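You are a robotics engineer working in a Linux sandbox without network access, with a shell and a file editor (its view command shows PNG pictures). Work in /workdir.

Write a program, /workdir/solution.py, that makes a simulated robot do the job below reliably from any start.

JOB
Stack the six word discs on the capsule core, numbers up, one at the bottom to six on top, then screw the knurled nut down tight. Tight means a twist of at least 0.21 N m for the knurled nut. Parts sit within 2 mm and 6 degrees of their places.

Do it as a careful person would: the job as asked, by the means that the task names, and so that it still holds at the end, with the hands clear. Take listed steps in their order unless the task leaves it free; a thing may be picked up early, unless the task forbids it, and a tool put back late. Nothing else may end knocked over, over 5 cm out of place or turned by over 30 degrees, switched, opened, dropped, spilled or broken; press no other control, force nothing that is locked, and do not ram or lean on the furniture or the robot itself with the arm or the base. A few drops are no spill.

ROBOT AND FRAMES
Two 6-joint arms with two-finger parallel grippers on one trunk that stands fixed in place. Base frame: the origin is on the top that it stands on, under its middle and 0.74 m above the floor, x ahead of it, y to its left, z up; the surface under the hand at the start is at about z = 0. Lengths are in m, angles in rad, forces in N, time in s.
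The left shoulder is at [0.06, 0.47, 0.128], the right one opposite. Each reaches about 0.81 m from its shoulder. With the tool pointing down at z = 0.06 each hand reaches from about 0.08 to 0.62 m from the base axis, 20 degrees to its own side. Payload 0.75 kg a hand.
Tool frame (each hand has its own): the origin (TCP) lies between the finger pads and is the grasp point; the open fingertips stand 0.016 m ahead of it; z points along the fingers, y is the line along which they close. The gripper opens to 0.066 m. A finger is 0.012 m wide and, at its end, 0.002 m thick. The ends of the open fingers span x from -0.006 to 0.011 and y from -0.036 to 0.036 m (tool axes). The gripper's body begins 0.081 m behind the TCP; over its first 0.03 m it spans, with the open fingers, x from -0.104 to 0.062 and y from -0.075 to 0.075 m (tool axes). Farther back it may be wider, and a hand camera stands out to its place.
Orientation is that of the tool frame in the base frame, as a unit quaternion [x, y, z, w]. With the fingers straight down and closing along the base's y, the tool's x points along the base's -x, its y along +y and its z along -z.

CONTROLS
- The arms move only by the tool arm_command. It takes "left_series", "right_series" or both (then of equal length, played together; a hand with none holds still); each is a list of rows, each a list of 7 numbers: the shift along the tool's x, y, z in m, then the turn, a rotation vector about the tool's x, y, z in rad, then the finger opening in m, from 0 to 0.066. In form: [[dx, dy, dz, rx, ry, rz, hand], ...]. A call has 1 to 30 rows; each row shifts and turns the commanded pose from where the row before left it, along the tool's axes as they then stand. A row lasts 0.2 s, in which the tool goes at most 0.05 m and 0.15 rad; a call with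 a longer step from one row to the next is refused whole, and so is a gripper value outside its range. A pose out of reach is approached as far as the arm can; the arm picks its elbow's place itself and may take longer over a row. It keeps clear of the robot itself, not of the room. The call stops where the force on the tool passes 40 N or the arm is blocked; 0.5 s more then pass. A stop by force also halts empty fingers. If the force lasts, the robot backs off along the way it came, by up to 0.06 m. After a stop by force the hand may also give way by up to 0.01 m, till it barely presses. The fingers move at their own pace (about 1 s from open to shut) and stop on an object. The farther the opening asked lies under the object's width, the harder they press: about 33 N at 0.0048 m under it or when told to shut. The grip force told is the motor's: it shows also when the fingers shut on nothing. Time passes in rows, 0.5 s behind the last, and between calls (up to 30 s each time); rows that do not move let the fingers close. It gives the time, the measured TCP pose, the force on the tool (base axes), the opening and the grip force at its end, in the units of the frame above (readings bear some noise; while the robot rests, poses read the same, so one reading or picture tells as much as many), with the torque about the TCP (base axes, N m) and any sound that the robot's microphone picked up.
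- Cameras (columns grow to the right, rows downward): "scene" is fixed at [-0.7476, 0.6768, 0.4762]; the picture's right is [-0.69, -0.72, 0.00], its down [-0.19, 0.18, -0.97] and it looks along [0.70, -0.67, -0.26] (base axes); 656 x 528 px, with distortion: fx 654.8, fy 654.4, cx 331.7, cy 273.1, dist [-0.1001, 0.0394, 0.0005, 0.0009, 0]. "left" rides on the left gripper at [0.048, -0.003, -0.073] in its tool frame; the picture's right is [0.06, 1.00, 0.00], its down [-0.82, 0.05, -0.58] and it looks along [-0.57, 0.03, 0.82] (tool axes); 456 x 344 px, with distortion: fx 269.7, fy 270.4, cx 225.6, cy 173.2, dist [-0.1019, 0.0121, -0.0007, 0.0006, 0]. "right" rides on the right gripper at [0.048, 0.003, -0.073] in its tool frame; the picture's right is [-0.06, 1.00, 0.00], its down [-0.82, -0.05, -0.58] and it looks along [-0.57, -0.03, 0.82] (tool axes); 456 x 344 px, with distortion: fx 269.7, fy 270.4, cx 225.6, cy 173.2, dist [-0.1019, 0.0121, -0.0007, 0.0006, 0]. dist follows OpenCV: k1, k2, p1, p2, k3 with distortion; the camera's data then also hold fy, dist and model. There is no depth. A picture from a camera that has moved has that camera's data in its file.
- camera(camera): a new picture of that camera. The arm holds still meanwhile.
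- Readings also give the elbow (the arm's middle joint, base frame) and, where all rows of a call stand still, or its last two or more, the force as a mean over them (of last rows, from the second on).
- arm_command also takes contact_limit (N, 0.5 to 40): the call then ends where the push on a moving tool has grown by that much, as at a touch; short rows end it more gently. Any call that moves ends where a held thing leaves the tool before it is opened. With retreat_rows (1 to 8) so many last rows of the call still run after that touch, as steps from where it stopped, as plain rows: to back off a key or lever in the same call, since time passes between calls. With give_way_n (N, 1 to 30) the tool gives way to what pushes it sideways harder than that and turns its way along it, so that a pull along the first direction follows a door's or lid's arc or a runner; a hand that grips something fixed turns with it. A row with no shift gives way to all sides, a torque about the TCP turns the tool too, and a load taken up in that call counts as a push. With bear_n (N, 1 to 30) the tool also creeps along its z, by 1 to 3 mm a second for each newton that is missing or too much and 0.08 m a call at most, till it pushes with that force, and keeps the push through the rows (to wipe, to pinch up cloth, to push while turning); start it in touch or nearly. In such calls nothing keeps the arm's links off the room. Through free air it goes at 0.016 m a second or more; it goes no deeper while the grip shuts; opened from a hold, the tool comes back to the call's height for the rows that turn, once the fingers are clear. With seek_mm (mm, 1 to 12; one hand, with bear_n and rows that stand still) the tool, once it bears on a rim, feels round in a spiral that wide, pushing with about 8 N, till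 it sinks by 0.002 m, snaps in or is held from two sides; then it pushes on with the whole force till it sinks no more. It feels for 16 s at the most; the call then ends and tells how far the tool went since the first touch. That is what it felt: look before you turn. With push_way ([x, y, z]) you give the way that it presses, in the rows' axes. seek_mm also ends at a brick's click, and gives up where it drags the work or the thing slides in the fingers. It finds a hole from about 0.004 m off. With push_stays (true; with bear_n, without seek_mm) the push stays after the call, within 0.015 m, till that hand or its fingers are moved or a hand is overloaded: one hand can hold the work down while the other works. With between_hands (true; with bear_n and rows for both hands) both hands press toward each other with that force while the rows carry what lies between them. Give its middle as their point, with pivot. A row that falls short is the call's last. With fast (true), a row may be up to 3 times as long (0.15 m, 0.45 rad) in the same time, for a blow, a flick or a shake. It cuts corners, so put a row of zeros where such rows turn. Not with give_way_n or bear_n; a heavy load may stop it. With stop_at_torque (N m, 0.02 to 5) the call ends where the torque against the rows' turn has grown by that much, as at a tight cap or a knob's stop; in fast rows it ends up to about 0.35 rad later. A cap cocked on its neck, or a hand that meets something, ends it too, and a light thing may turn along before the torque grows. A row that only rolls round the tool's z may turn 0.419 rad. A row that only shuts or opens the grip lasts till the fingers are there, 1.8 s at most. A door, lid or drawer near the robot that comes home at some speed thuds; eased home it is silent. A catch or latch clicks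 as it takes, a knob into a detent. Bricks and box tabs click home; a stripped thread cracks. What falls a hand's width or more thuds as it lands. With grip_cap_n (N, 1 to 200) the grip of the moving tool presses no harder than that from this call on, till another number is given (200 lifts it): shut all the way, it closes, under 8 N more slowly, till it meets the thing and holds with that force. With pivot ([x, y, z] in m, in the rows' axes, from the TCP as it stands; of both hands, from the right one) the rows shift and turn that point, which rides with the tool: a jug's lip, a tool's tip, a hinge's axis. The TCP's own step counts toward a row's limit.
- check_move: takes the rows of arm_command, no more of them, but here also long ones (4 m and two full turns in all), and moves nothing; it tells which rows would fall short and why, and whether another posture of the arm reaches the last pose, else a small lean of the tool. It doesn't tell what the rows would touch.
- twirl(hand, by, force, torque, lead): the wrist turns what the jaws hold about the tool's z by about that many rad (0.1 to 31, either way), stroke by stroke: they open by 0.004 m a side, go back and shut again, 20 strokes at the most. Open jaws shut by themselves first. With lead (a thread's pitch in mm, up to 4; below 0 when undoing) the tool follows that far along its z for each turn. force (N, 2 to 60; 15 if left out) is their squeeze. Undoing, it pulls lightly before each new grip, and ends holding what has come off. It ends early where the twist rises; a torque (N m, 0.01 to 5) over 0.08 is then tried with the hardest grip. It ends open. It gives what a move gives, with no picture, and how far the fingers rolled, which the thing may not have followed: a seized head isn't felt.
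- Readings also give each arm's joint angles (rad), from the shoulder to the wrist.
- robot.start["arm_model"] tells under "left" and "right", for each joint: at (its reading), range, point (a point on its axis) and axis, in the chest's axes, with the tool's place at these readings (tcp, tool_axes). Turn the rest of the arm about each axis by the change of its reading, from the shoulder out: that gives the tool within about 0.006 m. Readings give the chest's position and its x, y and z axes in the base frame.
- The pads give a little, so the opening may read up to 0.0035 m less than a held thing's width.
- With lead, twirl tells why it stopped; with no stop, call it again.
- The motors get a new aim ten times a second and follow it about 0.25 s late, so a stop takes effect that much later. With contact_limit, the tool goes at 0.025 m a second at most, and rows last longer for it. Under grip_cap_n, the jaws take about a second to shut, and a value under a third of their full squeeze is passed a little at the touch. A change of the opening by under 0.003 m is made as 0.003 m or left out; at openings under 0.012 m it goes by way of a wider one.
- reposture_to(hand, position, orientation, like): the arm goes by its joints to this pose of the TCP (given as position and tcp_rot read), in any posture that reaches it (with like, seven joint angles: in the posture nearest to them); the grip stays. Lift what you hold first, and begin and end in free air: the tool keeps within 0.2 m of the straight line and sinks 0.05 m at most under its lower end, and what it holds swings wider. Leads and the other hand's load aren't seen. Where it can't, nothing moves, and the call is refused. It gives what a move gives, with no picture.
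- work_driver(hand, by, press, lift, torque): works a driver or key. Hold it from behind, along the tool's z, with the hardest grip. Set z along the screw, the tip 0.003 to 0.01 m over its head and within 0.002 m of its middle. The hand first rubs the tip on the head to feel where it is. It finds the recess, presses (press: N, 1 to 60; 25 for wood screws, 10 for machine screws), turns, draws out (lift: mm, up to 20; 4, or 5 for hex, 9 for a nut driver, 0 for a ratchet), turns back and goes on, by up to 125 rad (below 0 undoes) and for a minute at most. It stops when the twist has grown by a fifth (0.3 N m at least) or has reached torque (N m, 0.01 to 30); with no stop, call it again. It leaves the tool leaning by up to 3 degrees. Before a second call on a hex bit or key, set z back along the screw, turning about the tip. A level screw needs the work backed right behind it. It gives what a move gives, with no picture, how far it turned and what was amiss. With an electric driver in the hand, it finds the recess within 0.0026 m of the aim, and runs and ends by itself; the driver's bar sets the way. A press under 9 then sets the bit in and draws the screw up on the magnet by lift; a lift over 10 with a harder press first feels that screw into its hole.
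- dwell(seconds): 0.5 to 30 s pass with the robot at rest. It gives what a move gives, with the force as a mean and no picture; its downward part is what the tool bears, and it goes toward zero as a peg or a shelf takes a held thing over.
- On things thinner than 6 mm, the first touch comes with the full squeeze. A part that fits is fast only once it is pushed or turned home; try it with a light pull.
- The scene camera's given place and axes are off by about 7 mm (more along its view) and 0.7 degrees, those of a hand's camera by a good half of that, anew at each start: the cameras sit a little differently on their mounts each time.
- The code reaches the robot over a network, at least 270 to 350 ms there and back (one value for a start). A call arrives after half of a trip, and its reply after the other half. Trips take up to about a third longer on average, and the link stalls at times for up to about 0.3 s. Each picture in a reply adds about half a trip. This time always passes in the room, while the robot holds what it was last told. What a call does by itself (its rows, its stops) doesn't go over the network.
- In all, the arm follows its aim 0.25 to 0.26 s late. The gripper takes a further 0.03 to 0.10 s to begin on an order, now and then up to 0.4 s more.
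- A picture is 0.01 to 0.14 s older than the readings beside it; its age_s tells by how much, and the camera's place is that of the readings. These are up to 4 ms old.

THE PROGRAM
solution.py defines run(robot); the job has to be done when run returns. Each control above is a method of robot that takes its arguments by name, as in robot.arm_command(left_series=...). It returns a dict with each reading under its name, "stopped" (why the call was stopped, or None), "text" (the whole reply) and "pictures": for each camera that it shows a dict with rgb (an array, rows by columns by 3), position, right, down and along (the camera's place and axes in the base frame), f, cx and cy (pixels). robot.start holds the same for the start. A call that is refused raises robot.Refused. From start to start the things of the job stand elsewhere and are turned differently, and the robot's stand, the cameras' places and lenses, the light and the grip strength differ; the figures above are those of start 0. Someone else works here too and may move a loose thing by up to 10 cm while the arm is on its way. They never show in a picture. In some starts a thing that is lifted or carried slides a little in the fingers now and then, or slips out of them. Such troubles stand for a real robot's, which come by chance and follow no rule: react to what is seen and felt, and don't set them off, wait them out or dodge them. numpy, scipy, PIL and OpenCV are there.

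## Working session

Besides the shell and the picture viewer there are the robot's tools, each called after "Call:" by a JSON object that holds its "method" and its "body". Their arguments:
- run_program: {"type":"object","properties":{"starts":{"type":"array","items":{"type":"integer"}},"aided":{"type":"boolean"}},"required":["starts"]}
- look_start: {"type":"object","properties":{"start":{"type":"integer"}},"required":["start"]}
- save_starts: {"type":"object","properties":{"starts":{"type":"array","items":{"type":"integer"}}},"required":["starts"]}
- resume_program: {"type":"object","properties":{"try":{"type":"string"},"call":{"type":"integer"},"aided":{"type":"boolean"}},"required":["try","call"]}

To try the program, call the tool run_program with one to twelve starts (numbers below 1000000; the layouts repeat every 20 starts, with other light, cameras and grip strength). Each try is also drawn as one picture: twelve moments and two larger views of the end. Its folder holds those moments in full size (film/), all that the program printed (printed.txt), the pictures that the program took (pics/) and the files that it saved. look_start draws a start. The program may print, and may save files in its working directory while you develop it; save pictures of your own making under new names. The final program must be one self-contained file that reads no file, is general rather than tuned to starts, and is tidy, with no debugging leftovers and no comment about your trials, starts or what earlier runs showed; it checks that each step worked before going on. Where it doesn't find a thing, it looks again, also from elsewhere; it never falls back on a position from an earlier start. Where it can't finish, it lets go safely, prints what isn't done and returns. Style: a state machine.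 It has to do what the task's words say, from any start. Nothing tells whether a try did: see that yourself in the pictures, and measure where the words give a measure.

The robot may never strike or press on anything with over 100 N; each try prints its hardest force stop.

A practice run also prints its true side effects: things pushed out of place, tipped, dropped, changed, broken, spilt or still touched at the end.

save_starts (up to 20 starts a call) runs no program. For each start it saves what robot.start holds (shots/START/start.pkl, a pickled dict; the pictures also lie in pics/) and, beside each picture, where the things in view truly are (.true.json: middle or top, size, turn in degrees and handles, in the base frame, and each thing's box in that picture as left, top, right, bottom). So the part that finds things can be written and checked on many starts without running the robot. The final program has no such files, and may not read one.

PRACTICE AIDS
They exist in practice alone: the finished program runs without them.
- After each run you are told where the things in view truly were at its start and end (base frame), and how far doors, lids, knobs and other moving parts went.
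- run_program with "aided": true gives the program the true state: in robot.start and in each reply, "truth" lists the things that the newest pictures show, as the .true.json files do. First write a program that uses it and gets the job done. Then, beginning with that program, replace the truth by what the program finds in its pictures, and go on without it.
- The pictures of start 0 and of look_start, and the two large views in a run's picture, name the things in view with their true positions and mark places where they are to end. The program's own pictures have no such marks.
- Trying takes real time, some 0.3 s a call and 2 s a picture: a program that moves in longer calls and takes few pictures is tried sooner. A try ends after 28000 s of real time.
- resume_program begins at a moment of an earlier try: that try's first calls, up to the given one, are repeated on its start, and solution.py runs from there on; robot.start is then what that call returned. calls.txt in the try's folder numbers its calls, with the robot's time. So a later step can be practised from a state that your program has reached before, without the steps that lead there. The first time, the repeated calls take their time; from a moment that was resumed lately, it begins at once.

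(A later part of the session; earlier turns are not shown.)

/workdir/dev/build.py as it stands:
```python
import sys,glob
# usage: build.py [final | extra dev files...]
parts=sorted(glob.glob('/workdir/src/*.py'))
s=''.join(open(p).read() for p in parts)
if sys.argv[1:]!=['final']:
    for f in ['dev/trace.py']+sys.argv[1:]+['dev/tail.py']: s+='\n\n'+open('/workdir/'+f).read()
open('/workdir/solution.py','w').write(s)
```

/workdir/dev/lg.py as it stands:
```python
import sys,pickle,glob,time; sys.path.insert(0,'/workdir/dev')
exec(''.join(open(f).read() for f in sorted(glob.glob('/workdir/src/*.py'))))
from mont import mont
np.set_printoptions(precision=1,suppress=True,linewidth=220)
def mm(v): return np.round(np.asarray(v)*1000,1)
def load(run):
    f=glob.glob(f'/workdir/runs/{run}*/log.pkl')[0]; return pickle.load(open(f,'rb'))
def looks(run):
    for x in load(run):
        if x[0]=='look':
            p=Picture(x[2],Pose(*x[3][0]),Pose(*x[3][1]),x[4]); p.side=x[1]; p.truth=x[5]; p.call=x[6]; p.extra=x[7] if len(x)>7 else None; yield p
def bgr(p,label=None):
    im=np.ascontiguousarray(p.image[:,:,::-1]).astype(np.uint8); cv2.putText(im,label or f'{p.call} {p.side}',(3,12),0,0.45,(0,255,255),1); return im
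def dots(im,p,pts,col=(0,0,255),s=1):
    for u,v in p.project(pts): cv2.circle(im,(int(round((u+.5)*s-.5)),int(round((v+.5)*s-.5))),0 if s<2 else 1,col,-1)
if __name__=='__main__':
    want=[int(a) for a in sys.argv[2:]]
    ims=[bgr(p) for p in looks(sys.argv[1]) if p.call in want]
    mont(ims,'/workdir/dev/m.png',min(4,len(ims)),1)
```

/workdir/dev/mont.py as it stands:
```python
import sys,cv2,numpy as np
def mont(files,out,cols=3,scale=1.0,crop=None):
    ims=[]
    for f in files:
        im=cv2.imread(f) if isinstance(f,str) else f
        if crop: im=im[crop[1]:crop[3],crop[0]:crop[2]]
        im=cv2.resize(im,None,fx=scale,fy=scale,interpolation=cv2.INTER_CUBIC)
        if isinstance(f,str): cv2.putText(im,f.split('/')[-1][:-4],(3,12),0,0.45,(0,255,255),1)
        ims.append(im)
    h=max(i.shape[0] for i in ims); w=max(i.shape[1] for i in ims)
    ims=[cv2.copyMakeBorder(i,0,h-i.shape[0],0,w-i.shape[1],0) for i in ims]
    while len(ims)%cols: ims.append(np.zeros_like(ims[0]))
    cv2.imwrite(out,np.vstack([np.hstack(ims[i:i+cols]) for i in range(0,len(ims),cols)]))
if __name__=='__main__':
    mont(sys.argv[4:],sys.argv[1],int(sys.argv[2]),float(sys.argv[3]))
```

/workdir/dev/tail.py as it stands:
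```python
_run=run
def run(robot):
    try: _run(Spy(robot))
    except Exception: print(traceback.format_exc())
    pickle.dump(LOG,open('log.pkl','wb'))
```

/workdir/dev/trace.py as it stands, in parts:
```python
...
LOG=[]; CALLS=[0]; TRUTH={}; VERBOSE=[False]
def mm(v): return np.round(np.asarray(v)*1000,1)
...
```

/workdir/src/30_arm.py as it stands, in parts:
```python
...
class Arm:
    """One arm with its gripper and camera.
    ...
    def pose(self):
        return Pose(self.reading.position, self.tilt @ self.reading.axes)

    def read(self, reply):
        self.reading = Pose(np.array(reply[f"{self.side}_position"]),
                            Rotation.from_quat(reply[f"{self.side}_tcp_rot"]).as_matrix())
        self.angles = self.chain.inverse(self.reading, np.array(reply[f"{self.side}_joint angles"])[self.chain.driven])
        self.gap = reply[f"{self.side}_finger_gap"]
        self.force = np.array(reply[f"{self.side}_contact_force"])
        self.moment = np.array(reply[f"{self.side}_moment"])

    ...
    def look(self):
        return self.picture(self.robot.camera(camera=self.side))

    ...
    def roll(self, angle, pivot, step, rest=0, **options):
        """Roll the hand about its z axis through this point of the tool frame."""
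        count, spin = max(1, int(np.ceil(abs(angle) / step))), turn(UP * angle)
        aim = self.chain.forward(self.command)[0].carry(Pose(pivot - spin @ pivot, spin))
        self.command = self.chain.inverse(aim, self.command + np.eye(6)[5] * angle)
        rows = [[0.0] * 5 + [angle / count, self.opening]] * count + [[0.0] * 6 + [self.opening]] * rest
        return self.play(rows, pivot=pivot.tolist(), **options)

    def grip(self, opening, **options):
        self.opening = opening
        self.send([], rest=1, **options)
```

Call:
{"method": "resume_program", "body": {"try": "009_start21", "call": 164, "aided": true}}

```text
start 21: the program ran to its end; ended at 503 s after 163 calls; force stops 0; side effects: none; picture: runs/015_start21/film.png
truly, at the start (base frame, m): word disc middle [0.22, 0.176, 0.019], turned -85.0 degrees; word disc middle [0.267, 0.105, 0.019], turned -103.0 degrees; word disc middle [0.231, 0.234, 0.019], turned -94.0 degrees; word disc middle [0.29, 0.223, 0.019], turned -121.0 degrees; word disc middle [0.208, 0.117, 0.019], turned -76.0 degrees; word disc middle [0.279, 0.164, 0.019], turned -112.0 degrees; knurled nut middle [0.269, -0.144, 0.007], turned 97.0 degrees; capsule core middle [0.285, -0.05, 0.028], turned -90.0 degrees; capsule leaflet middle [0.519, -0.158, 0.133], turned -82.0 degrees; disc stand middle [0.249, 0.17, 0.01], turned -101.0 degrees
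truly, at the end (base frame, m): word disc middle [0.285, -0.049, 0.024], turned -83.0 degrees; word disc middle [0.285, -0.05, 0.026], turned -106.0 degrees; word disc middle [0.285, -0.05, 0.029], turned -98.0 degrees; word disc middle [0.285, -0.05, 0.032], turned -129.0 degrees; word disc middle [0.285, -0.05, 0.035], turned -151.0 degrees; word disc middle [0.285, -0.05, 0.038], turned 179.0 degrees; knurled nut middle [0.285, -0.05, 0.047], turned -122.0 degrees; capsule core middle [0.285, -0.05, 0.028], turned -90.0 degrees; disc stand middle [0.249, 0.17, 0.01], turned -101.0 degrees; capsule leaflet middle [0.519, -0.158, 0.133], turned -82.0 degrees
.2  73. ] q7 -0.477 lead -0.009 F [-2.3 -2.4 -1.1] M [30. -2. -1.] gap 0.0 21.2 None t 471.8
[143] tight    [278.8 -34.2  73. ] q7 -0.478 lead 0.007 F [-1.3 -1.2 -0.9] M [  7. -11.   3.] gap 0.0 21.1 None t 473.3
[144] tight    [282.7 -35.8  72.7] q7 -0.451 lead -0.005 F [1.7 3.9 1.3] M [-14.   6.  -5.] gap 0.0 21.1 None t 474.8
[145] tight    [282.7 -36.2  72.3] q7 -0.442 lead 0.001 F [0.7 2.9 1.9] M [-13.   5.   2.] gap 0.0 21.2 None t 476.3
[146] tight    [282.8 -36.6  72.3] q7 -0.427 lead 0.001 F [1.7 2.4 1.1] M [-11.   1.   2.] gap 0.0 21.3 None t 477.8
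[147] tight    [281.9 -37.7  71.2] q7 -0.407 lead -0.004 F [2.3 4.1 1.3] M [-11.   2.   3.] gap 0.0 21.2 None t 479.3
[148] tight    [282.1 -37.5  71.1] q7 -0.392 lead -0.004 F [3.1 5.8 0.4] M [-18.  18.  -2.] gap 0.0 21.7 None t 480.9
[149] tight    [282.  -37.8  71.1] q7 -0.381 lead -0.001 F [-1.  -2.7 -0.6] M [19. -7. -2.] gap 0.0 21.1 None t 482.4
[150] tight    [282.1 -37.7  71.2] q7 -0.365 lead -0.001 F [1.1 1.8 0.2] M [-13.  18.  -1.] gap 0.0 21.2 None t 483.9
[151] tight    [281.9 -38.1  71.3] q7 -0.350 lead -0.001 F [-1.3 -5.2 -1.5] M [ 14. -13.   5.] gap 0.0 20.6 None t 485.4
[152] tight    [282.  -38.   71.4] q7 -0.332 lead -0.005 F [ 0.  -0.1  0.7] M [-10.  16.  -2.] gap 0.0 21.0 None t 486.9
[153] tight    [282.1 -37.9  71.4] q7 -0.319 lead -0.003 F [1.  0.7 0.3] M [-13.  16.  -4.] gap 0.0 21.0 None t 488.4
[154] tight    [282.2 -37.9  71.4] q7 -0.303 lead -0.004 F [0.4 2.1 1.5] M [-16.  13.   0.] gap 0.0 21.3 None t 489.9
[155] tight    [282.3 -38.   72. ] q7 -0.291 lead -0.001 F [-2.6 -6.5 -1.5] M [ 20. -11.   2.] gap 0.0 21.4 None t 491.3
[156] tight    [282.7 -36.4  71.8] q7 -0.280 lead 0.003 F [ 0.1 -1.6 -0.4] M [ 12. -12.   4.] gap 0.0 21.6 None t 492.9
[157] tight    [282.8 -36.5  71.7] q7 -0.260 lead -0.002 F [ 0.6  0.  -0.2] M [10. -7.  1.] gap 0.0 21.4 None t 494.4
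[158] tight    [282.6 -36.8  71.8] q7 -0.248 lead 0.001 F [-1.  -3.  -1.7] M [ 18. -14.   4.] gap 0.0 21.0 None t 495.9
[159] tight    [282.7 -36.7  71.9] q7 -0.229 lead -0.003 F [-0.6 -2.4 -0.7] M [14. -8.  0.] gap 0.0 20.5 None t 497.4
[160] tight    [282.7 -36.7  71.9] q7 -0.220 lead 0.003 F [-0.6 -0.8 -0.1] M [10. -7.  0.] gap 0.0 21.2 None t 498.9
[161] tight    [282.7 -36.7  71.9] q7 -0.202 lead -0.000 F [-1.1 -3.  -0.8] M [ 11. -10.   1.] gap 0.0 21.2 None t 500.4
[162] open     [282.8 -36.7  71.9] q7 -0.197 lead -0.006 F [-1.8 -2.4  0. ] M [12. -9. -2.] gap 49.6 0.0 None t 502.3
[([0.285, -0.05, 0.047], None)]
```

```bash
cd /workdir && head -150 runs/015_start21/printed.txt | cut -c1-230
```

```text
[{'name': 'knurled nut', 'centre': [0.269, -0.144, 0.007], 'size': [0.028, 0.028, 0.014], 'yaw': 97.0, 'tilt': 0, 'foot_top_z': [0.0, 0.014]}]
[[ 44.3   3.  -70.5]
 [ 44.3   3.  -70.5]]
   [4] r -> [285. -80. 110.] err [ 1.2 -0.5 -1.2] [-0.6  0.2 -0.2] F [-3.5 -6.7 -1.4] gap 66.0
   [5] holder s0.81 v1.00 [288.9 -54.9   0.4] axis [0.1 2. ]
   [6] r -> [ 269. -141.   64.] err [ 1.7 -3.9  0.8] [ 0.2 -0.3  0.3] F [0.7 1.4 2.8] gap 47.9
   [7] over s0.85 v1.00 [ 271.6 -146.1   16.4] axis [0. 0.]
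   [8] r -> [ 271.6 -143.1   33.4] err [ 0.7  0.8 -0.9] [-0.4 -0.   0.3] F [1.1 0.1 2. ] gap 47.9
   [9] near s0.85 v1.00 [ 270.9 -145.6   15.1] axis [0. 0.]
   [10] r -> [ 270.9 -142.6   20.1] err [1.  0.5 0.8] [ 0.3 -0.4  0.3] F [0.  0.5 2.1] gap 47.9
   [12] at s0.89 v1.00 [ 270.6 -146.5   16.9] axis [0. 0.]
   [12] tool s0.89 v1.00 [3.3 0.6 2.4] axis [-0.2 -0.3]
gap 0.027 27.1
   [21] shut s0.92 v0.69 [2.4 0.1 6.9] axis [ 0.2 -0. ]
   [22] r -> [289.2 -48.8 100.3] err [-3.1  1.3 -0.1] [-0.1  0.4 -0.2] F [-3.6 -7.7 -3.1] gap 27.0
   [23] held s0.93 v0.71 [ 2.4 -0.1  6.9] axis [ 0.2 -0. ]
   [23] holder s0.92 v0.51 [287.4 -51.    2. ] axis [-0.2 -0.5]
   [24] r -> [286.9 -49.5  81.9] err [ 1.6 -1.3 -1.8] [ 0.1  0.3 -0.6] F [1.  1.  2.4] gap 27.0
   [25] held s0.95 v0.71 [ 2.3 -0.   7.3] axis [ 0.2 -0. ]
   [25] holder s0.89 v0.57 [287.1 -51.3   1.6] axis [ 0.  -0.1]
     e [ 1.3 -1.6  9.3] [1.  1.  2.4] 25
     e [ 0.8 -1.9  7.9] [ 0.  -0.4  2.8] 26
     e [-0.5 -0.9  4.5] [-1.5 -2.4  1.1] 27
     e [-1.1 -0.8  0.5] [-3.9 -6.   0.3] 28
     e [-0.6 -0.4 -0.8] [-3.2 -6.7 -0.1] 29
     e [-0.1  0.6 -1.8] [-4.1 -7.6  2.2] 30
     e [-0.   0.9 -1.8] [-3.  -5.3  6.9] 31
[([0.285, -0.049, 0.054], None)]
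[33] seek     [285.9 -47.7  67.4] q7 -0.414 lead -0.062 F [11.1  5.2  7.5] M [-14.  -6.  -7.] gap 26.7 27.1 None t 290.1
[-0.0014, 0.0008, -0.0015] [-1.3  1.5 -3.4]
[([0.284, -0.049, 0.054], None)]
[35] unload   [285.9 -47.6  67.5] q7 -0.414 lead -0.069 F [ 2.2 -7.7 -0.1] M [ 22. -33. -10.] gap 26.7 26.8 None t 291.8
[36] unload   [285.9 -47.5  67.5] q7 -0.416 lead -0.070 F [7.8 0.  4.7] M [-19.  -8. -11.] gap 26.7 27.2 None t 292.8
[37] unload   [285.9 -47.5  67.4] q7 -0.422 lead -0.070 F [ 4.5 -1.5  5.5] M [-16. -14.  -7.] gap 26.7 27.3 None t 293.9
[38] turn     [287.7 -48.3  67.6] q7 0.399 lead -0.054 F [ 5.6 -4.3  7.4] M [-12. -12.   2.] gap 27.0 11.2 None t 295.8
      axis [286.  -49.8  60.3]
[39]   open   [288.  -48.2  67.6] q7 0.398 lead -0.052 F [-1.3 -2.1 -1.2] M [ 10. -11.   4.] gap 42.0 0.0 None t 298.0
[40]   back   [259.1 -47.1  59.8] q7 -2.613 lead -0.133 F [ -6.4 -11.1   9.4] M [ 15. -35. -53.] gap 43.3 3.5 None t 300.6
   [41] nut s0.86 v0.88 [290.3 -47.9  64.9] axis [0. 0.]
   [41] in tool s0.86 v0.88 [25.  18.5 -5.8] axis [-2.2  0.7]
[([0.288, -0.046, 0.055], None)]
[48]   settle [288.4 -49.4  62.7] q7 -2.729 lead -0.067 F [-3.5 -6.  -1.2] M [ 0. -2. -1.] gap 42.0 0.1 None t 309.1
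[49]   shut   [289.  -48.8  62.9] q7 -2.733 lead -0.063 F [-1.2 -4.3 -0.1] M [-2.  0. -2.] gap 26.7 10.5 None t 311.0
[50] turn     [286.8 -49.8  58.3] q7 0.393 lead -0.047 F [ -9.  -14.6   5.4] M [-37.   8.   7.] gap 27.0 12.5 None t 314.9
      axis [284.5 -51.7  58.4]
[51]   open   [292.  -46.6  58.3] q7 0.405 lead -0.059 F [-3.3 -5.9  0.1] M [-15.  16.  -3.] gap 42.2 0.1 None t 316.2
[52]   back   [290.1 -47.8  52.7] q7 -2.676 lead -0.069 F [ 2.4  4.1 -1.5] M [13. -7.  1.] gap 42.2 0.0 None t 318.6
   [53] nut s0.94 v1.00 [289.9 -47.4  64.5] axis [0. 0.]
   [53] in tool s0.94 v1.00 [ -0.1  -0.4 -11.8] axis [-1.2  0.2]
[([0.287, -0.046, 0.055], None)]
[60]   settle [288.  -49.2  61.6] q7 -2.682 lead -0.058 F [ 3.9  6.7 -0.2] M [-17.  11.  -2.] gap 42.2 0.0 None t 327.3
[61]   shut   [287.1 -50.   60. ] q7 -2.675 lead -0.066 F [3.8 6.8 0.1] M [-1. 12. -2.] gap 27.4 10.8 None t 329.2
[62] turn     [290.2 -48.3  64.2] q7 0.395 lead -0.049 F [-0.7 -3.7 -1.1] M [-23.   8.   8.] gap 26.9 9.8 None t 332.3
      axis [287.9 -50.2  64.3]
[63]   open   [291.1 -46.5  66.4] q7 0.401 lead -0.055 F [-3.2 -5.7 -1.6] M [19. -4.  0.] gap 41.8 0.2 None t 333.5
[64]   back   [285.8 -49.4  58.4] q7 -2.675 lead -0.070 F [ 3.5  5.8 -2.1] M [6. 0. 2.] gap 41.8 0.0 None t 336.1
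   [65] nut s0.91 v1.00 [287.  -51.2  61.8] axis [0. 0.]
   [65] in tool s0.91 v1.00 [-0.2  2.2 -3.4] axis [-1.3  0.4]
[([0.285, -0.05, 0.053], None)]
[67]   settle [283.9 -53.3  62.8] q7 -2.681 lead -0.067 F [ 5.   7.4 -1.9] M [ 7.  2. -4.] gap 41.8 0.0 None t 339.1
[68]   shut   [283.5 -54.5  63. ] q7 -2.684 lead -0.064 F [ 1.9  4.9 -0.3] M [-3.  5. -5.] gap 27.0 11.1 None t 341.1
[69] turn     [287.4 -50.2  69.4] q7 0.399 lead -0.053 F [-2.7 -4.6 -2.4] M [  9. -10.   4.] gap 26.9 10.8 None t 344.6
      axis [285.1 -52.1  69.4]
[70]   open   [287.7 -50.4  69.5] q7 0.402 lead -0.057 F [-3.  -4.9 -1. ] M [ 20. -13.   1.] gap 41.8 0.1 None t 345.9
[71]   back   [284.5 -53.8  63. ] q7 -2.672 lead -0.074 F [ 3.9  8.2 -0.6] M [-17.  12.  -1.] gap 41.8 0.0 None t 348.3
   [72] nut s0.91 v1.00 [286.9 -52.   61.4] axis [0. 0.]
   [72] in tool s0.91 v1.00 [ 3.  -0.1  1.6] axis [-1.2  0.4]
[([0.285, -0.05, 0.052], None)]
[72]   settle [284.5 -53.8  63. ] q7 -2.672 lead -0.074 F [ 3.9  8.2 -0.6] M [-17.  12.  -1.] gap 41.8 0.0 None t 348.3
[73]   shut   [284.5 -53.5  63.3] q7 -2.684 lead -0.061 F [2.8 5.5 1.4] M [-5. -7.  2.] gap 27.0 9.7 None t 351.1
[74] turn     [287.2 -50.1  69.6] q7 0.397 lead -0.052 F [-2.5 -3.7 -2.6] M [ 22. -15.   2.] gap 27.0 9.9 None t 354.2
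      axis [284.9 -52.   69.6]
[75]   open   [288.1 -51.2  69.5] q7 0.405 lead -0.060 F [-2.3 -3.3 -1.3] M [ 18. -10.   8.] gap 42.0 0.0 None t 355.5
[76]   back   [284.7 -54.6  63.7] q7 -2.675 lead -0.070 F [ 4.1  7.5 -0.9] M [-12.  12.   3.] gap 42.0 0.0 None t 358.0
   [77] nut s0.90 v1.00 [287.1 -51.3  60.8] axis [0. 0.]
   [77] in tool s0.90 v1.00 [ 3.9 -1.3  2.8] axis [-1.4  0.4]
[([0.285, -0.05, 0.052], None)]
[85]   settle [284.6 -53.6  58.9] q7 -2.683 lead -0.063 F [ 1.5  4.  -0.7] M [15. -8.  1.] gap 42.0 0.1 None t 367.4
[86]   shut   [283.3 -54.8  57.4] q7 -2.682 lead -0.064 F [ 1.1  1.6 -0.5] M [16. -3.  0.] gap 27.2 10.6 None t 369.4
[87] turn     [287.5 -51.2  62. ] q7 0.392 lead -0.046 F [-0.9 -0.4 -0.6] M [ 1. -5.  5.] gap 27.0 9.8 None t 373.6
      axis [285.2 -53.1  62. ]
[88]   open   [289.5 -52.2  61.9] q7 0.401 lead -0.055 F [-1.2 -0.6 -0.2] M [-1. -3.  2.] gap 42.0 0.0 None t 374.9
[89]   back   [283.9 -55.7  55.3] q7 -2.672 lead -0.073 F [ 3.2  6.2 -1.9] M [-1.  3.  1.] gap 42.0 0.1 None t 377.4
   [90] nut s0.91 v0.99 [286.9 -52.   59.8] axis [0. 0.]
   [90] in tool s0.91 v0.99 [ 4.5 -1.3 -4.6] axis [-1.4  0.5]
[([0.285, -0.05, 0.051], None)]
[92]   settle [285.  -53.5  63.2] q7 -2.674 lead -0.069 F [-1.  -1.9 -2.2] M [ 18. -12.  -2.] gap 42.0 0.1 None t 380.3
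[93]   shut   [285.2 -52.9  63.5] q7 -2.674 lead -0.069 F [ 2.6  5.5 -0.7] M [-23.   1.   3.] gap 27.4 9.8 None t 382.2
[94] turn     [289.  -48.6  69. ] q7 0.396 lead -0.051 F [-1.6 -2.  -1.5] M [-6. -3.  5.] gap 27.4 10.1 None t 385.2
      axis [286.7 -50.5  69. ]
[95]   open   [289.2 -48.5  69.1] q7 0.401 lead -0.056 F [-1.2 -2.9 -0.8] M [-8.  8.  1.] gap 42.3 0.1 None t 386.7
[96]   back   [286.6 -49.8  64.6] q7 -2.676 lead -0.070 F [3.1 6.  0. ] M [-18.   9.   1.] gap 42.3 0.2 None t 389.2
   [97] nut s0.93 v1.00 [287.  -51.6  58.9] axis [0. 0.]
   [97] in tool s0.93 v1.00 [-0.6  1.7  5.7] axis [-1.2  0.2]
[([0.285, -0.05, 0.05], None)]
[100]   settle [284.2 -54.3  62.6] q7 -2.679 lead -0.066 F [ 0.1 -0.9 -3.8] M [ 14. -15.   1.] gap 42.3 0.1 None t 393.4
[101]   shut   [283.7 -54.3  63.6] q7 -2.680 lead -0.065 F [-1.5 -1.7 -0.1] M [24. -2. -1.] gap 27.5 10.0 None t 395.4
[102] turn     [288.3 -49.1  71.5] q7 0.394 lead -0.049 F [-2.3 -3.2 -1.1] M [ 10. -14.   9.] gap 27.5 10.3 None t 398.6
      axis [286.  -51.   71.5]
[103]   open   [288.4 -49.2  71.7] q7 0.407 lead -0.061 F [-2.8 -5.9 -1.2] M [ 17. -16.   4.] gap 41.5 0.1 None t 399.9
[104]   back   [284.8 -52.3  65.4] q7 -2.680 lead -0.065 F [ 4.   6.6 -0.1] M [1. 3. 4.] gap 41.5 0.1 None t 402.5
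   [105] nut s0.91 v1.00 [287.2 -51.5  58.4] axis [0. 0.]
   [105] in tool s0.91 v1.00 [2.6 0.7 7. ] axis [-1.3  0.4]
[([0.285, -0.05, 0.05], None)]
[106]   settle [284.  -53.8  63.3] q7 -2.684 lead -0.063 F [ 4.4  8.4 -0.8] M [-23.  10.  -1.] gap 41.5 0.1 None t 404.2
[107]   shut   [283.7 -54.1  62.3] q7 -2.683 lead -0.064 F [3.  7.2 0.1] M [-21.   3.   0.] gap 27.5 10.3 None t 406.4
[108] turn     [287.6 -49.7  69.7] q7 0.398 lead -0.052 F [-3.8 -4.8 -2.1] M [ 13. -18.   3.] gap 26.9 10.4 None t 409.5
      axis [285.3 -51.6  69.7]
[109]   open   [287.7 -49.7  69.8] q7 0.404 lead -0.058 F [-3.4 -5.4 -0.7] M [ 11. -10.   2.] gap 41.8 0.1 None t 410.8
[110]   back   [284.4 -53.2  63.2] q7 -2.674 lead -0.071 F [ 4.   8.5 -1.2] M [-13.  13.  -1.] gap 41.8 0.0 None t 413.3
   [111] nut s0.90 v1.00 [287.7 -50.9  59.2] axis [0. 0.]
   [111] in tool s0.90 v1.00 [4.1 0.  3.9] axis [-1.4  0.3]
[([0.285, -0.05, 0.049], None)]
[111]   settle [284.4 -53.2  63.2] q7 -2.674 lead -0.071 F [ 4.   8.5 -1.2] M [-13.  13.  -1.] gap 41.8 0.0 None t 413.3
[112]   shut   [284.3 -53.6  63.1] q7 -2.679 lead -0.067 F [ 4.2  7.  -0.1] M [-25.   3.   1.] gap 27.0 10.5 None t 416.0
[113] turn     [287.4 -49.2  69.8] q7 0.404 lead -0.058 F [-3.2 -4.8 -2.3] M [14. -9.  0.] gap 27.0 10.7 None t 419.2
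      axis [285.1 -51.1  69.8]
[114]   open   [288.4 -49.   70.9] q7 0.402 lead -0.057 F [-2.6 -4.2 -0.4] M [11. -8.  4.] gap 42.0 0.1 None t 420.7
[115]   back   [284.5 -53.9  62. ] q7 -2.676 lead -0.069 F [ 4.   7.6 -2.1] M [-7.  8.  5.] gap 42.0 0.0 None t 423.2
   [116] nut s0.89 v1.00 [287.2 -51.8  57.9] axis [0. 0.]
   [116] in tool s0.89 v1.00 [ 3.5 -0.2  4. ] axis [-1.4  0.5]
[([0.285, -0.05, 0.049], None)]
[116]   settle [284.5 -53.9  62. ] q7 -2.676 lead -0.069 F [ 4.   7.6 -2.1] M [-7.  8.  5.] gap 42.0 0.0 None t 423.2
[117]   shut   [284.1 -53.9  62.1] q7 -2.683 lead -0.062 F [4.8 8.4 0.3] M [-19.  10.   2.] gap 27.2 9.7 None t 425.8
[118] turn     [286.8 -49.7  69.3] q7 0.404 lead -0.058 F [-2.5 -3.6 -2.1] M [ 21. -15.   7.] gap 27.0 10.3 None t 429.4
      axis [284.5 -51.6  69.3]
[119]   open   [287.1 -49.8  69.4] q7 0.405 lead -0.059 F [-2.7 -4.1 -0.9] M [ 17. -10.   8.] gap 42.0 0.1 None t 430.7
[120]   back   [284.4 -52.6  64.5] q7 -2.677 lead -0.069 F [ 2.9  6.8 -0.4] M [-16.   6.   3.] gap 42.0 0.0 None t 433.3
   [121] nut s0.89 v1.00 [287.1 -51.4  56.8] axis [0. 0.]
   [121] in tool s0.89 v1.00 [3.1 0.5 7.7] axis [-1.1  0.4]
[([0.285, -0.05, 0.048], None)]
[122]   settle [284.  -53.3  62.6] q7 -2.684 lead -0.063 F [ 4.7  7.8 -0.8] M [-22.   6.   0.] gap 42.0 0.0 None t 435.0
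[123]   shut   [283.8 -53.6  62.8] q7 -2.684 lead -0.063 F [ 3.   5.7 -0.1] M [-17.  17.   1.] gap 27.4 10.5 None t 437.1
[124] turn     [287.2 -49.9  68. ] q7 0.397 lead -0.052 F [-2.3 -4.4 -2.5] M [22. -9.  5.] gap 27.2 9.7 None t 440.6
      axis [284.9 -51.8  68. ]
[125]   open   [288.4 -50.3  67.8] q7 0.403 lead -0.057 F [-2.3 -2.8 -1.2] M [ 18. -13.   3.] gap 42.2 0.1 None t 441.9
[126]   back   [285.8 -53.5  63.2] q7 -2.678 lead -0.068 F [ 4.9  7.  -0.6] M [-20.   9.   1.] gap 42.2 0.1 None t 444.4
   [127] nut s0.89 v1.00 [287.6 -51.3  57.9] axis [0. 0.]
   [127] in tool s0.89 v1.00 [ 2.8 -0.7  5.3] axis [-1.2  0.2]
[([0.285, -0.05, 0.047], None)]
[127]   settle [285.8 -53.5  63.2] q7 -2.678 lead -0.068 F [ 4.9  7.  -0.6] M [-20.   9.   1.] gap 42.2 0.1 None t 444.4
[128]   shut   [285.1 -53.5  63.3] q7 -2.681 lead -0.065 F [ 0.7  0.6 -0.6] M [30. -6.  0.] gap 27.4 10.4 None t 447.1
[129] turn     [287.7 -49.5  67.4] q7 0.385 lead -0.040 F [-2.9 -4.7 -1.7] M [-10.   2.   9.] gap 27.4 10.1 None t 450.2
      axis [285.4 -51.4  67.4]
[130]   open   [288.8 -49.6  67.2] q7 0.401 lead -0.056 F [-0.1  1.   0.6] M [-16.  15.  -2.] gap 42.3 0.1 None t 451.6
[131]   back   [285.3 -53.2  61.1] q7 -2.676 lead -0.070 F [ 3.6  7.2 -2. ] M [-1. 11.  1.] gap 42.3 0.0 None t 454.0
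   [132] nut s0.91 v1.00 [287.7 -51.2  56.5] axis [0. 0.]
   [132] in tool s0.91 v1.00 [ 3.2 -0.3  4.5] axis [-1.3  0.4]
[([0.285, -0.05, 0.047], None)]
[132]   settle [285.3 -53.2  61.1] q7 -2.676 lead -0.070 F [ 3.6  7.2 -2. ] M [-1. 11.  1.] gap 42.3 0.0 None t 454.0
```

```bash
cd /workdir && sed -n 150,170p runs/015_start21/printed.txt | cut -c1-230; python dev/lg.py 015 32 34 41 53 65 72 132 136
```

```text
[132]   settle [285.3 -53.2  61.1] q7 -2.676 lead -0.070 F [ 3.6  7.2 -2. ] M [-1. 11.  1.] gap 42.3 0.0 None t 454.0
[133]   shut   [284.5 -53.7  61.4] q7 -2.685 lead -0.060 F [2.3 3.1 1.1] M [ 1. -6.  1.] gap 27.5 11.3 None t 456.6
   [134] arm_command: stopped in row 9 (right hand): the torque grew by the amount asked; the commanded pose is now the measured one {'time': 461.2, 'stopped in row 9 (right hand)': 'the torque grew by the amount asked; the comman
[134] turn     [282.4 -34.7  72.5] q7 -0.575 lead 0.000 F [1.6 6.6 0.4] M [-8. -4.  0.] gap 6.1 0.6 stopped in row 9 (right hand): the torque grew by the amount asked; the commanded pose is now the measured one t 461.2
      axis [282.7 -37.7  72.4]
[([0.284, -0.054, 0.049], None)]
[136] hard     [278.4 -34.3  72.7] q7 -0.569 lead -0.006 F [0.1 1.9 0.1] M [-1.  9. -2.] gap 0.0 21.0 None t 462.9
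[137] tight    [278.1 -34.1  72.7] q7 -0.568 lead 0.008 F [0.7 3.5 0.5] M [-3. -5.  3.] gap 0.0 21.3 None t 464.4
[138] tight    [278.  -34.3  72.8] q7 -0.543 lead -0.002 F [-3.2 -4.5 -0.8] M [24.  1. -1.] gap 0.0 20.9 None t 465.9
[139] tight    [278.2 -34.3  72.9] q7 -0.540 lead 0.010 F [-1.2 -0.9  0. ] M [ 5. -8.  0.] gap 0.0 21.0 None t 467.4
[140] tight    [278.8 -34.   73. ] q7 -0.511 lead -0.005 F [1.2 3.5 1.4] M [-15.   5.   2.] gap 0.0 21.0 None t 468.9
[141] tight    [278.7 -34.1  72.9] q7 -0.498 lead -0.003 F [-0.8  0.6  0.5] M [10.  3.  0.] gap 0.0 21.6 None t 470.3
[142] tight    [278.7 -34.2  73. ] q7 -0.477 lead -0.009 F [-2.3 -2.4 -1.1] M [30. -2. -1.] gap 0.0 21.2 None t 471.8
[143] tight    [278.8 -34.2  73. ] q7 -0.478 lead 0.007 F [-1.3 -1.2 -0.9] M [  7. -11.   3.] gap 0.0 21.1 None t 473.3
[144] tight    [282.7 -35.8  72.7] q7 -0.451 lead -0.005 F [1.7 3.9 1.3] M [-14.   6.  -5.] gap 0.0 21.1 None t 474.8
[145] tight    [282.7 -36.2  72.3] q7 -0.442 lead 0.001 F [0.7 2.9 1.9] M [-13.   5.   2.] gap 0.0 21.2 None t 476.3
[146] tight    [282.8 -36.6  72.3] q7 -0.427 lead 0.001 F [1.7 2.4 1.1] M [-11.   1.   2.] gap 0.0 21.3 None t 477.8
[147] tight    [281.9 -37.7  71.2] q7 -0.407 lead -0.004 F [2.3 4.1 1.3] M [-11.   2.   3.] gap 0.0 21.2 None t 479.3
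[148] tight    [282.1 -37.5  71.1] q7 -0.392 lead -0.004 F [3.1 5.8 0.4] M [-18.  18.  -2.] gap 0.0 21.7 None t 480.9
[149] tight    [282.  -37.8  71.1] q7 -0.381 lead -0.001 F [-1.  -2.7 -0.6] M [19. -7. -2.] gap 0.0 21.1 None t 482.4
[150] tight    [282.1 -37.7  71.2] q7 -0.365 lead -0.001 F [1.1 1.8 0.2] M [-13.  18.  -1.] gap 0.0 21.2 None t 483.9
```

View /workdir/dev/m.png

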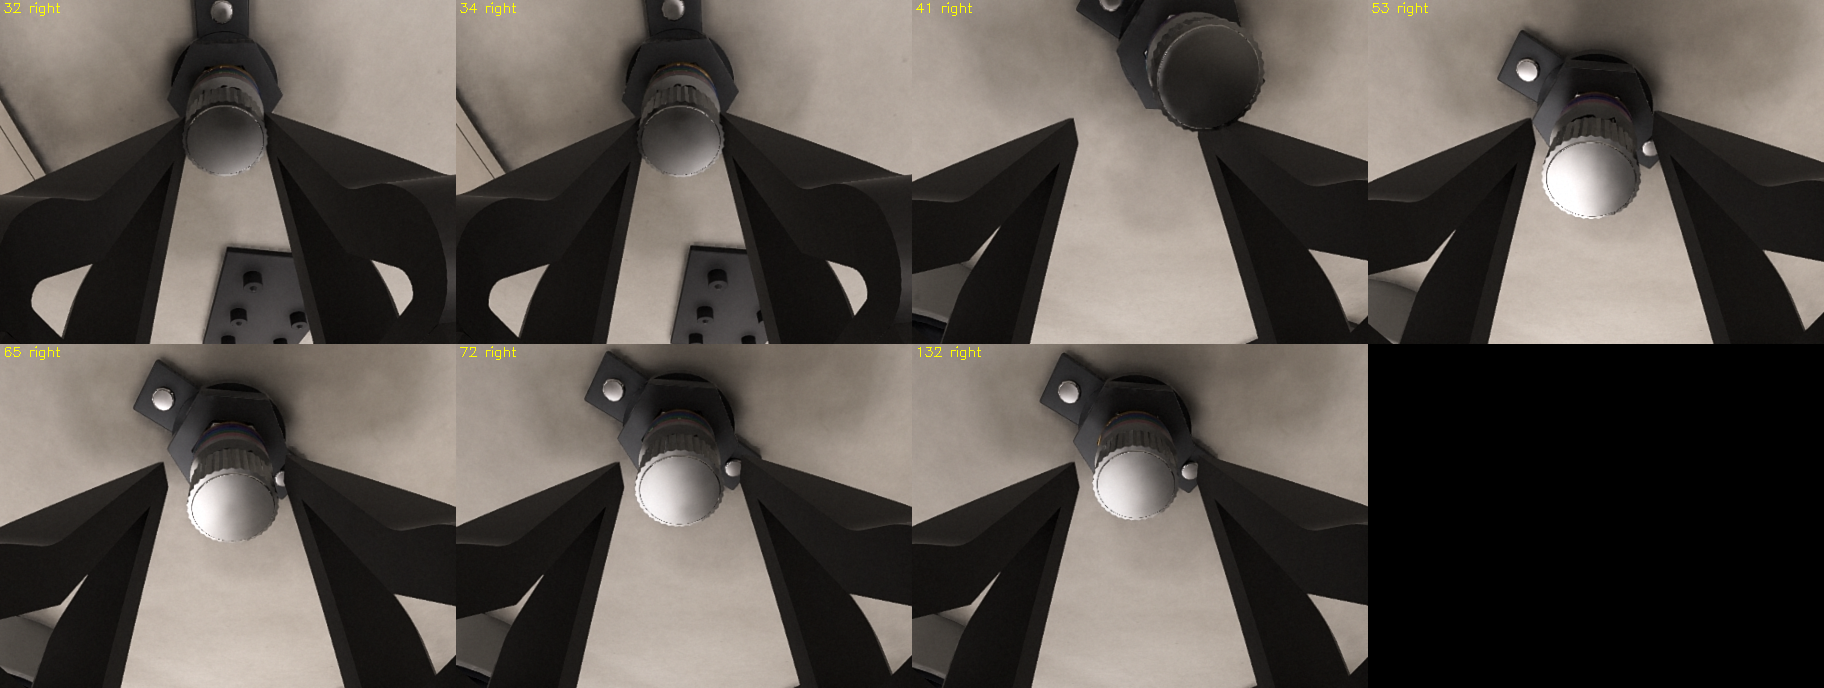

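```bash
cd /workdir && cat > dev/q3.py <<'E'
import sys
exec(open('/workdir/dev/lg.py').read().split("if __name__")[0])
for x in load(sys.argv[1]):
    if x[0]=='look' and x[5] and x[6]>=int(sys.argv[2]):
        print(x[6],' | '.join('%s %s y%.0f t%s'%(t['name'].split()[1][:4],(np.array(t['centre'])*1000).round().astype(int),t['yaw'],t['tilt']) for t in x[5] if t['name'] in('knurled nut','capsule core') or (t['name']=='word disc' and t['centre'][2]>0.0365)))
E
python dev/q3.py 015 21; python - <<'E'
import pickle
L=pickle.load(open('/workdir/runs/015_start21/log.pkl','rb'))
for x in L:
    if x[0]=='look' and x[6]==132:
        for t in x[5]: print(t)
E
```

```text
21 disc [285 -50  38] y-106 t0 | nut [ 270 -144    7] y97 t0 | core [285 -50  28] y-90 t0
23 disc [285 -50  38] y-106 t0 | nut [284 -48  85] y96 t0 | core [285 -50  28] y-90 t0
25 disc [285 -50  38] y-106 t0 | nut [287 -52  65] y96 t1 | core [285 -50  28] y-90 t0
32 disc [285 -50  38] y-105 t1 | nut [285 -49  54] y96 t1 | core [285 -49  28] y-90 t1
34 disc [284 -50  39] y-104 t2 | nut [284 -49  54] y100 t2 | core [285 -50  28] y-89 t2
41 disc [287 -48  37] y-75 t7 | disc [287 -48  40] y-105 t7 | nut [288 -46  55] y94 t7 | core [286 -48  29] y-90 t7
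53 disc [287 -48  37] y-96 t6 | disc [287 -47  40] y-127 t6 | nut [287 -46  55] y14 t6 | core [286 -49  30] y-90 t6
65 disc [285 -50  38] y-125 t0 | nut [285 -50  53] y-153 t0 | core [285 -50  28] y-90 t0
72 disc [285 -50  38] y-123 t0 | nut [285 -50  52] y28 t0 | core [285 -50  28] y-90 t0
77 disc [285 -50  38] y-123 t0 | nut [285 -50  52] y-150 t0 | core [285 -50  28] y-90 t0
90 disc [285 -50  38] y178 t0 | nut [285 -50  51] y31 t0 | core [285 -50  28] y-90 t0
97 disc [285 -51  38] y177 t0 | nut [285 -50  50] y-144 t0 | core [285 -50  28] y-90 t0
105 disc [285 -50  38] y178 t0 | nut [285 -50  50] y41 t0 | core [285 -50  28] y-90 t0
111 disc [285 -49  38] y177 t0 | nut [285 -50  49] y-125 t0 | core [285 -50  28] y-90 t0
116 disc [285 -50  38] y177 t0 | nut [285 -50  49] y58 t0 | core [285 -50  28] y-90 t0
121 disc [285 -50  38] y-180 t0 | nut [285 -50  48] y-121 t0 | core [285 -50  28] y-90 t0
127 disc [285 -50  38] y180 t0 | nut [285 -50  47] y62 t0 | core [285 -50  28] y-90 t0
132 disc [286 -50  38] y180 t0 | nut [285 -50  47] y-112 t0 | core [285 -50  28] y-90 t0
135 disc [285 -52  37] y-151 t7 | disc [285 -53  40] y179 t7 | nut [284 -54  49] y-122 t7 | core [285 -52  30] y-90 t7
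163 disc [285 -50  38] y179 t0 | nut [285 -50  47] y-122 t0 | core [285 -50  28] y-90 t0
{'name': 'word disc', 'centre': [0.285, -0.05, 0.024], 'size': [0.03, 0.03, 0.003], 'yaw': -82.0, 'tilt': 0, 'foot_top_z': [0.022, 0.025]}
{'name': 'word disc', 'centre': [0.286, -0.05, 0.026], 'size': [0.03, 0.03, 0.003], 'yaw': -106.0, 'tilt': 0, 'foot_top_z': [0.025, 0.028]}
{'name': 'word disc', 'centre': [0.286, -0.05, 0.029], 'size': [0.03, 0.03, 0.003], 'yaw': -98.0, 'tilt': 0, 'foot_top_z': [0.028, 0.031]}
{'name': 'word disc', 'centre': [0.286, -0.05, 0.032], 'size': [0.03, 0.03, 0.003], 'yaw': -128.0, 'tilt': 0, 'foot_top_z': [0.031, 0.034]}
{'name': 'word disc', 'centre': [0.286, -0.05, 0.035], 'size': [0.03, 0.03, 0.003], 'yaw': -150.0, 'tilt': 0, 'foot_top_z': [0.034, 0.037]}
{'name': 'word disc', 'centre': [0.286, -0.05, 0.038], 'size': [0.03, 0.03, 0.003], 'yaw': 180.0, 'tilt': 0, 'foot_top_z': [0.037, 0.04]}
{'name': 'knurled nut', 'centre': [0.285, -0.05, 0.047], 'size': [0.028, 0.028, 0.014], 'yaw': -112.0, 'tilt': 0, 'foot_top_z': [0.04, 0.054]}
{'name': 'capsule core', 'centre': [0.285, -0.05, 0.028], 'size': [0.027, 0.031, 0.04], 'yaw': -90.0, 'tilt': 0, 'foot_top_z': [0.008, 0.048]}
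{'name': 'disc stand', 'centre': [0.249, 0.17, 0.01], 'size': [0.176, 0.112, 0.02], 'yaw': -101.0, 'tilt': 0, 'foot_top_z': [0.0, 0.02]}
{'name': 'capsule leaflet', 'centre': [0.519, -0.158, 0.133], 'size': [0.42, 0.193, 0.265], 'yaw': -82.0, 'tilt': 0, 'foot_top_z': [0.0, 0.265]}
```

```bash
cd /workdir && grep -n camera runs/015_start21/calls.txt | tail -8; cat > dev/p8.py <<'E'
def state(a,tag):
    r=[x for x in LOG if x[0]=='arm_command'][-1][2]
    print('[%d] %-8s'%(CALLS[0],tag),mm(a.pose.position),'q7 %.3f lead %.3f'%(a.angles[5],a.command[5]-a.angles[5]),'F',a.force,'M',np.round(a.moment*100),'gap %.1f'%(a.gap*1000),r['right_grasp_force'],r['stopped'],'t',r['time'],[k for k in r if 'sound' in k or 'heard' in k])
def truth():
    return ' | '.join('%s %s y%.0f t%s'%(t['name'].split()[1][:4],(np.array(t['centre'])*1000).round().astype(int),t['yaw'],t['tilt']) for t in TRUTH['now'] or [] if t['name'] in('knurled nut','capsule core') or (t['name']=='word disc' and t['centre'][2]>0.0365))
def run(robot):
    a=Arm(robot,'right'); print(truth())
    a.grip(0.0,grip_cap_n=200); state(a,'hard')
    for k in range(36):
        a.roll(0.02 if k<28 else 0.06,np.zeros(3),.3,rest=2); state(a,'tight')
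        if k%4==3: a.look(); print(truth())
    a.grip(0.066); state(a,'open'); a.look(); print(truth())
E
python dev/build.py dev/p8.py
```

```text
269:269 402.9 s camera
275:275 413.7 s camera
280:280 423.5 s camera
285:285 433.6 s camera
291:291 444.8 s camera
296:296 454.4 s camera
299:299 461.6 s camera
327:327 502.7 s camera
```

Call:
{"method": "resume_program", "body": {"try": "015_start21", "call": 296, "aided": true}}

```text
start 21: the program ran to its end; ended at 538 s after 49 calls; force stops 0; side effects: none; picture: runs/016_start21/film.png
truly, at the start (base frame, m): word disc middle [0.22, 0.176, 0.019], turned -85.0 degrees; word disc middle [0.267, 0.105, 0.019], turned -103.0 degrees; word disc middle [0.231, 0.234, 0.019], turned -94.0 degrees; word disc middle [0.29, 0.223, 0.019], turned -121.0 degrees; word disc middle [0.208, 0.117, 0.019], turned -76.0 degrees; word disc middle [0.279, 0.164, 0.019], turned -112.0 degrees; knurled nut middle [0.269, -0.144, 0.007], turned 97.0 degrees; capsule core middle [0.285, -0.05, 0.028], turned -90.0 degrees; capsule leaflet middle [0.519, -0.158, 0.133], turned -82.0 degrees; disc stand middle [0.249, 0.17, 0.01], turned -101.0 degrees
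truly, at the end (base frame, m): word disc middle [0.285, -0.05, 0.023], turned -81.0 degrees; word disc middle [0.285, -0.05, 0.026], turned -104.0 degrees; word disc middle [0.285, -0.05, 0.029], turned -94.0 degrees; word disc middle [0.285, -0.05, 0.032], turned -122.0 degrees; word disc middle [0.285, -0.05, 0.035], turned -75.0 degrees; word disc middle [0.285, -0.05, 0.038], turned -106.0 degrees; knurled nut middle [0.245, -0.151, 0.007], turned 102.0 degrees; capsule core middle [0.285, -0.05, 0.028], turned -90.0 degrees; capsule leaflet middle [0.519, -0.158, 0.133], turned -82.0 degrees; disc stand middle [0.249, 0.17, 0.01], turned -101.0 degrees
09 lead 0.009 F [ 0.9  2.  -1.2] M [-19.   1.   3.] gap 0.0 20.6 None t 510.2 []
[29] tight    [ 307.  -137.6   22.5] q7 -2.391 lead 0.011 F [ 0.5  0.6 -0.5] M [-17.   2.   6.] gap 0.0 20.9 None t 511.6 []
[30] tight    [ 307.  -137.5   22.6] q7 -2.369 lead 0.010 F [ 1.6  1.6 -0.8] M [-13.   2.   8.] gap 0.0 21.0 None t 513.2 []
[31] tight    [ 307.  -137.4   22.7] q7 -2.349 lead 0.010 F [ 1.   0.9 -0.5] M [-16.   2.   2.] gap 0.0 20.6 None t 514.7 []
disc [285 -50  38] y-106 t0 | nut [ 245 -151    7] y102 t0 | core [285 -50  28] y-90 t0
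[33] tight    [ 306.6 -137.1   23.1] q7 -2.328 lead 0.009 F [-2.2 -2.5 -1. ] M [  7. -14.   7.] gap 0.0 20.9 None t 516.7 []
[34] tight    [ 307.3 -137.5   23. ] q7 -2.299 lead -0.001 F [ 0.3 -0.8  0.6] M [-1. 13. -5.] gap 0.0 20.6 None t 518.2 []
[35] tight    [ 307.5 -137.2   23.1] q7 -2.284 lead 0.005 F [1.3 1.  0.4] M [-22.   8.   3.] gap 0.0 20.2 None t 519.8 []
[36] tight    [ 307.1 -137.    23.3] q7 -2.276 lead 0.016 F [-2.9 -3.6 -1.1] M [ 16. -18.   6.] gap 0.0 20.8 None t 521.2 []
disc [285 -50  38] y-106 t0 | nut [ 245 -151    7] y102 t0 | core [285 -50  28] y-90 t0
[38] tight    [ 307.8 -137.1   23.5] q7 -2.205 lead 0.005 F [ 0.4 -0.5  0.3] M [-12.  18.  -4.] gap 0.0 20.6 None t 523.3 []
[39] tight    [ 308.1 -136.2   23.5] q7 -2.144 lead 0.004 F [2.2 4.1 0.3] M [-21.  12.   6.] gap 0.0 20.8 None t 524.8 []
[40] tight    [ 307.8 -136.3   23.5] q7 -2.082 lead 0.002 F [ 0.5 -1.  -1.5] M [21. -9. -6.] gap 0.0 20.7 None t 526.3 []
[41] tight    [ 307.4 -136.8   23.6] q7 -2.029 lead 0.009 F [-1.9 -2.3 -0.3] M [  0. -11.   4.] gap 0.0 20.9 None t 527.8 []
disc [285 -50  38] y-106 t0 | nut [ 245 -151    7] y102 t0 | core [285 -50  28] y-90 t0
[43] tight    [ 307.9 -136.5   23.6] q7 -1.961 lead 0.002 F [-0.6 -0.7 -0.3] M [  0. -12.   4.] gap 0.0 20.8 None t 529.9 []
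[44] tight    [ 307.5 -137.    23.8] q7 -1.905 lead 0.005 F [-1.7 -2.8 -1.3] M [ 25. -10.  -7.] gap 0.0 20.5 None t 531.5 []
[45] tight    [ 308.3 -136.1   23.8] q7 -1.840 lead 0.000 F [0.  0.4 0.1] M [14. -3.  0.] gap 0.0 20.7 None t 533.0 []
[46] tight    [ 308.  -136.5   23.8] q7 -1.779 lead -0.000 F [-0.7  0.4 -1.5] M [20. -5. -2.] gap 0.0 20.4 None t 534.5 []
disc [285 -50  38] y-106 t0 | nut [ 245 -151    7] y102 t0 | core [285 -50  28] y-90 t0
[48] open     [ 308.  -136.4   23.9] q7 -1.777 lead -0.002 F [-1.4 -2.1 -0.1] M [19. -6. -3.] gap 66.0 0.0 None t 536.9 []
disc [285 -50  38] y-106 t0 | nut [ 245 -151    7] y102 t0 | core [285 -50  28] y-90 t0
```

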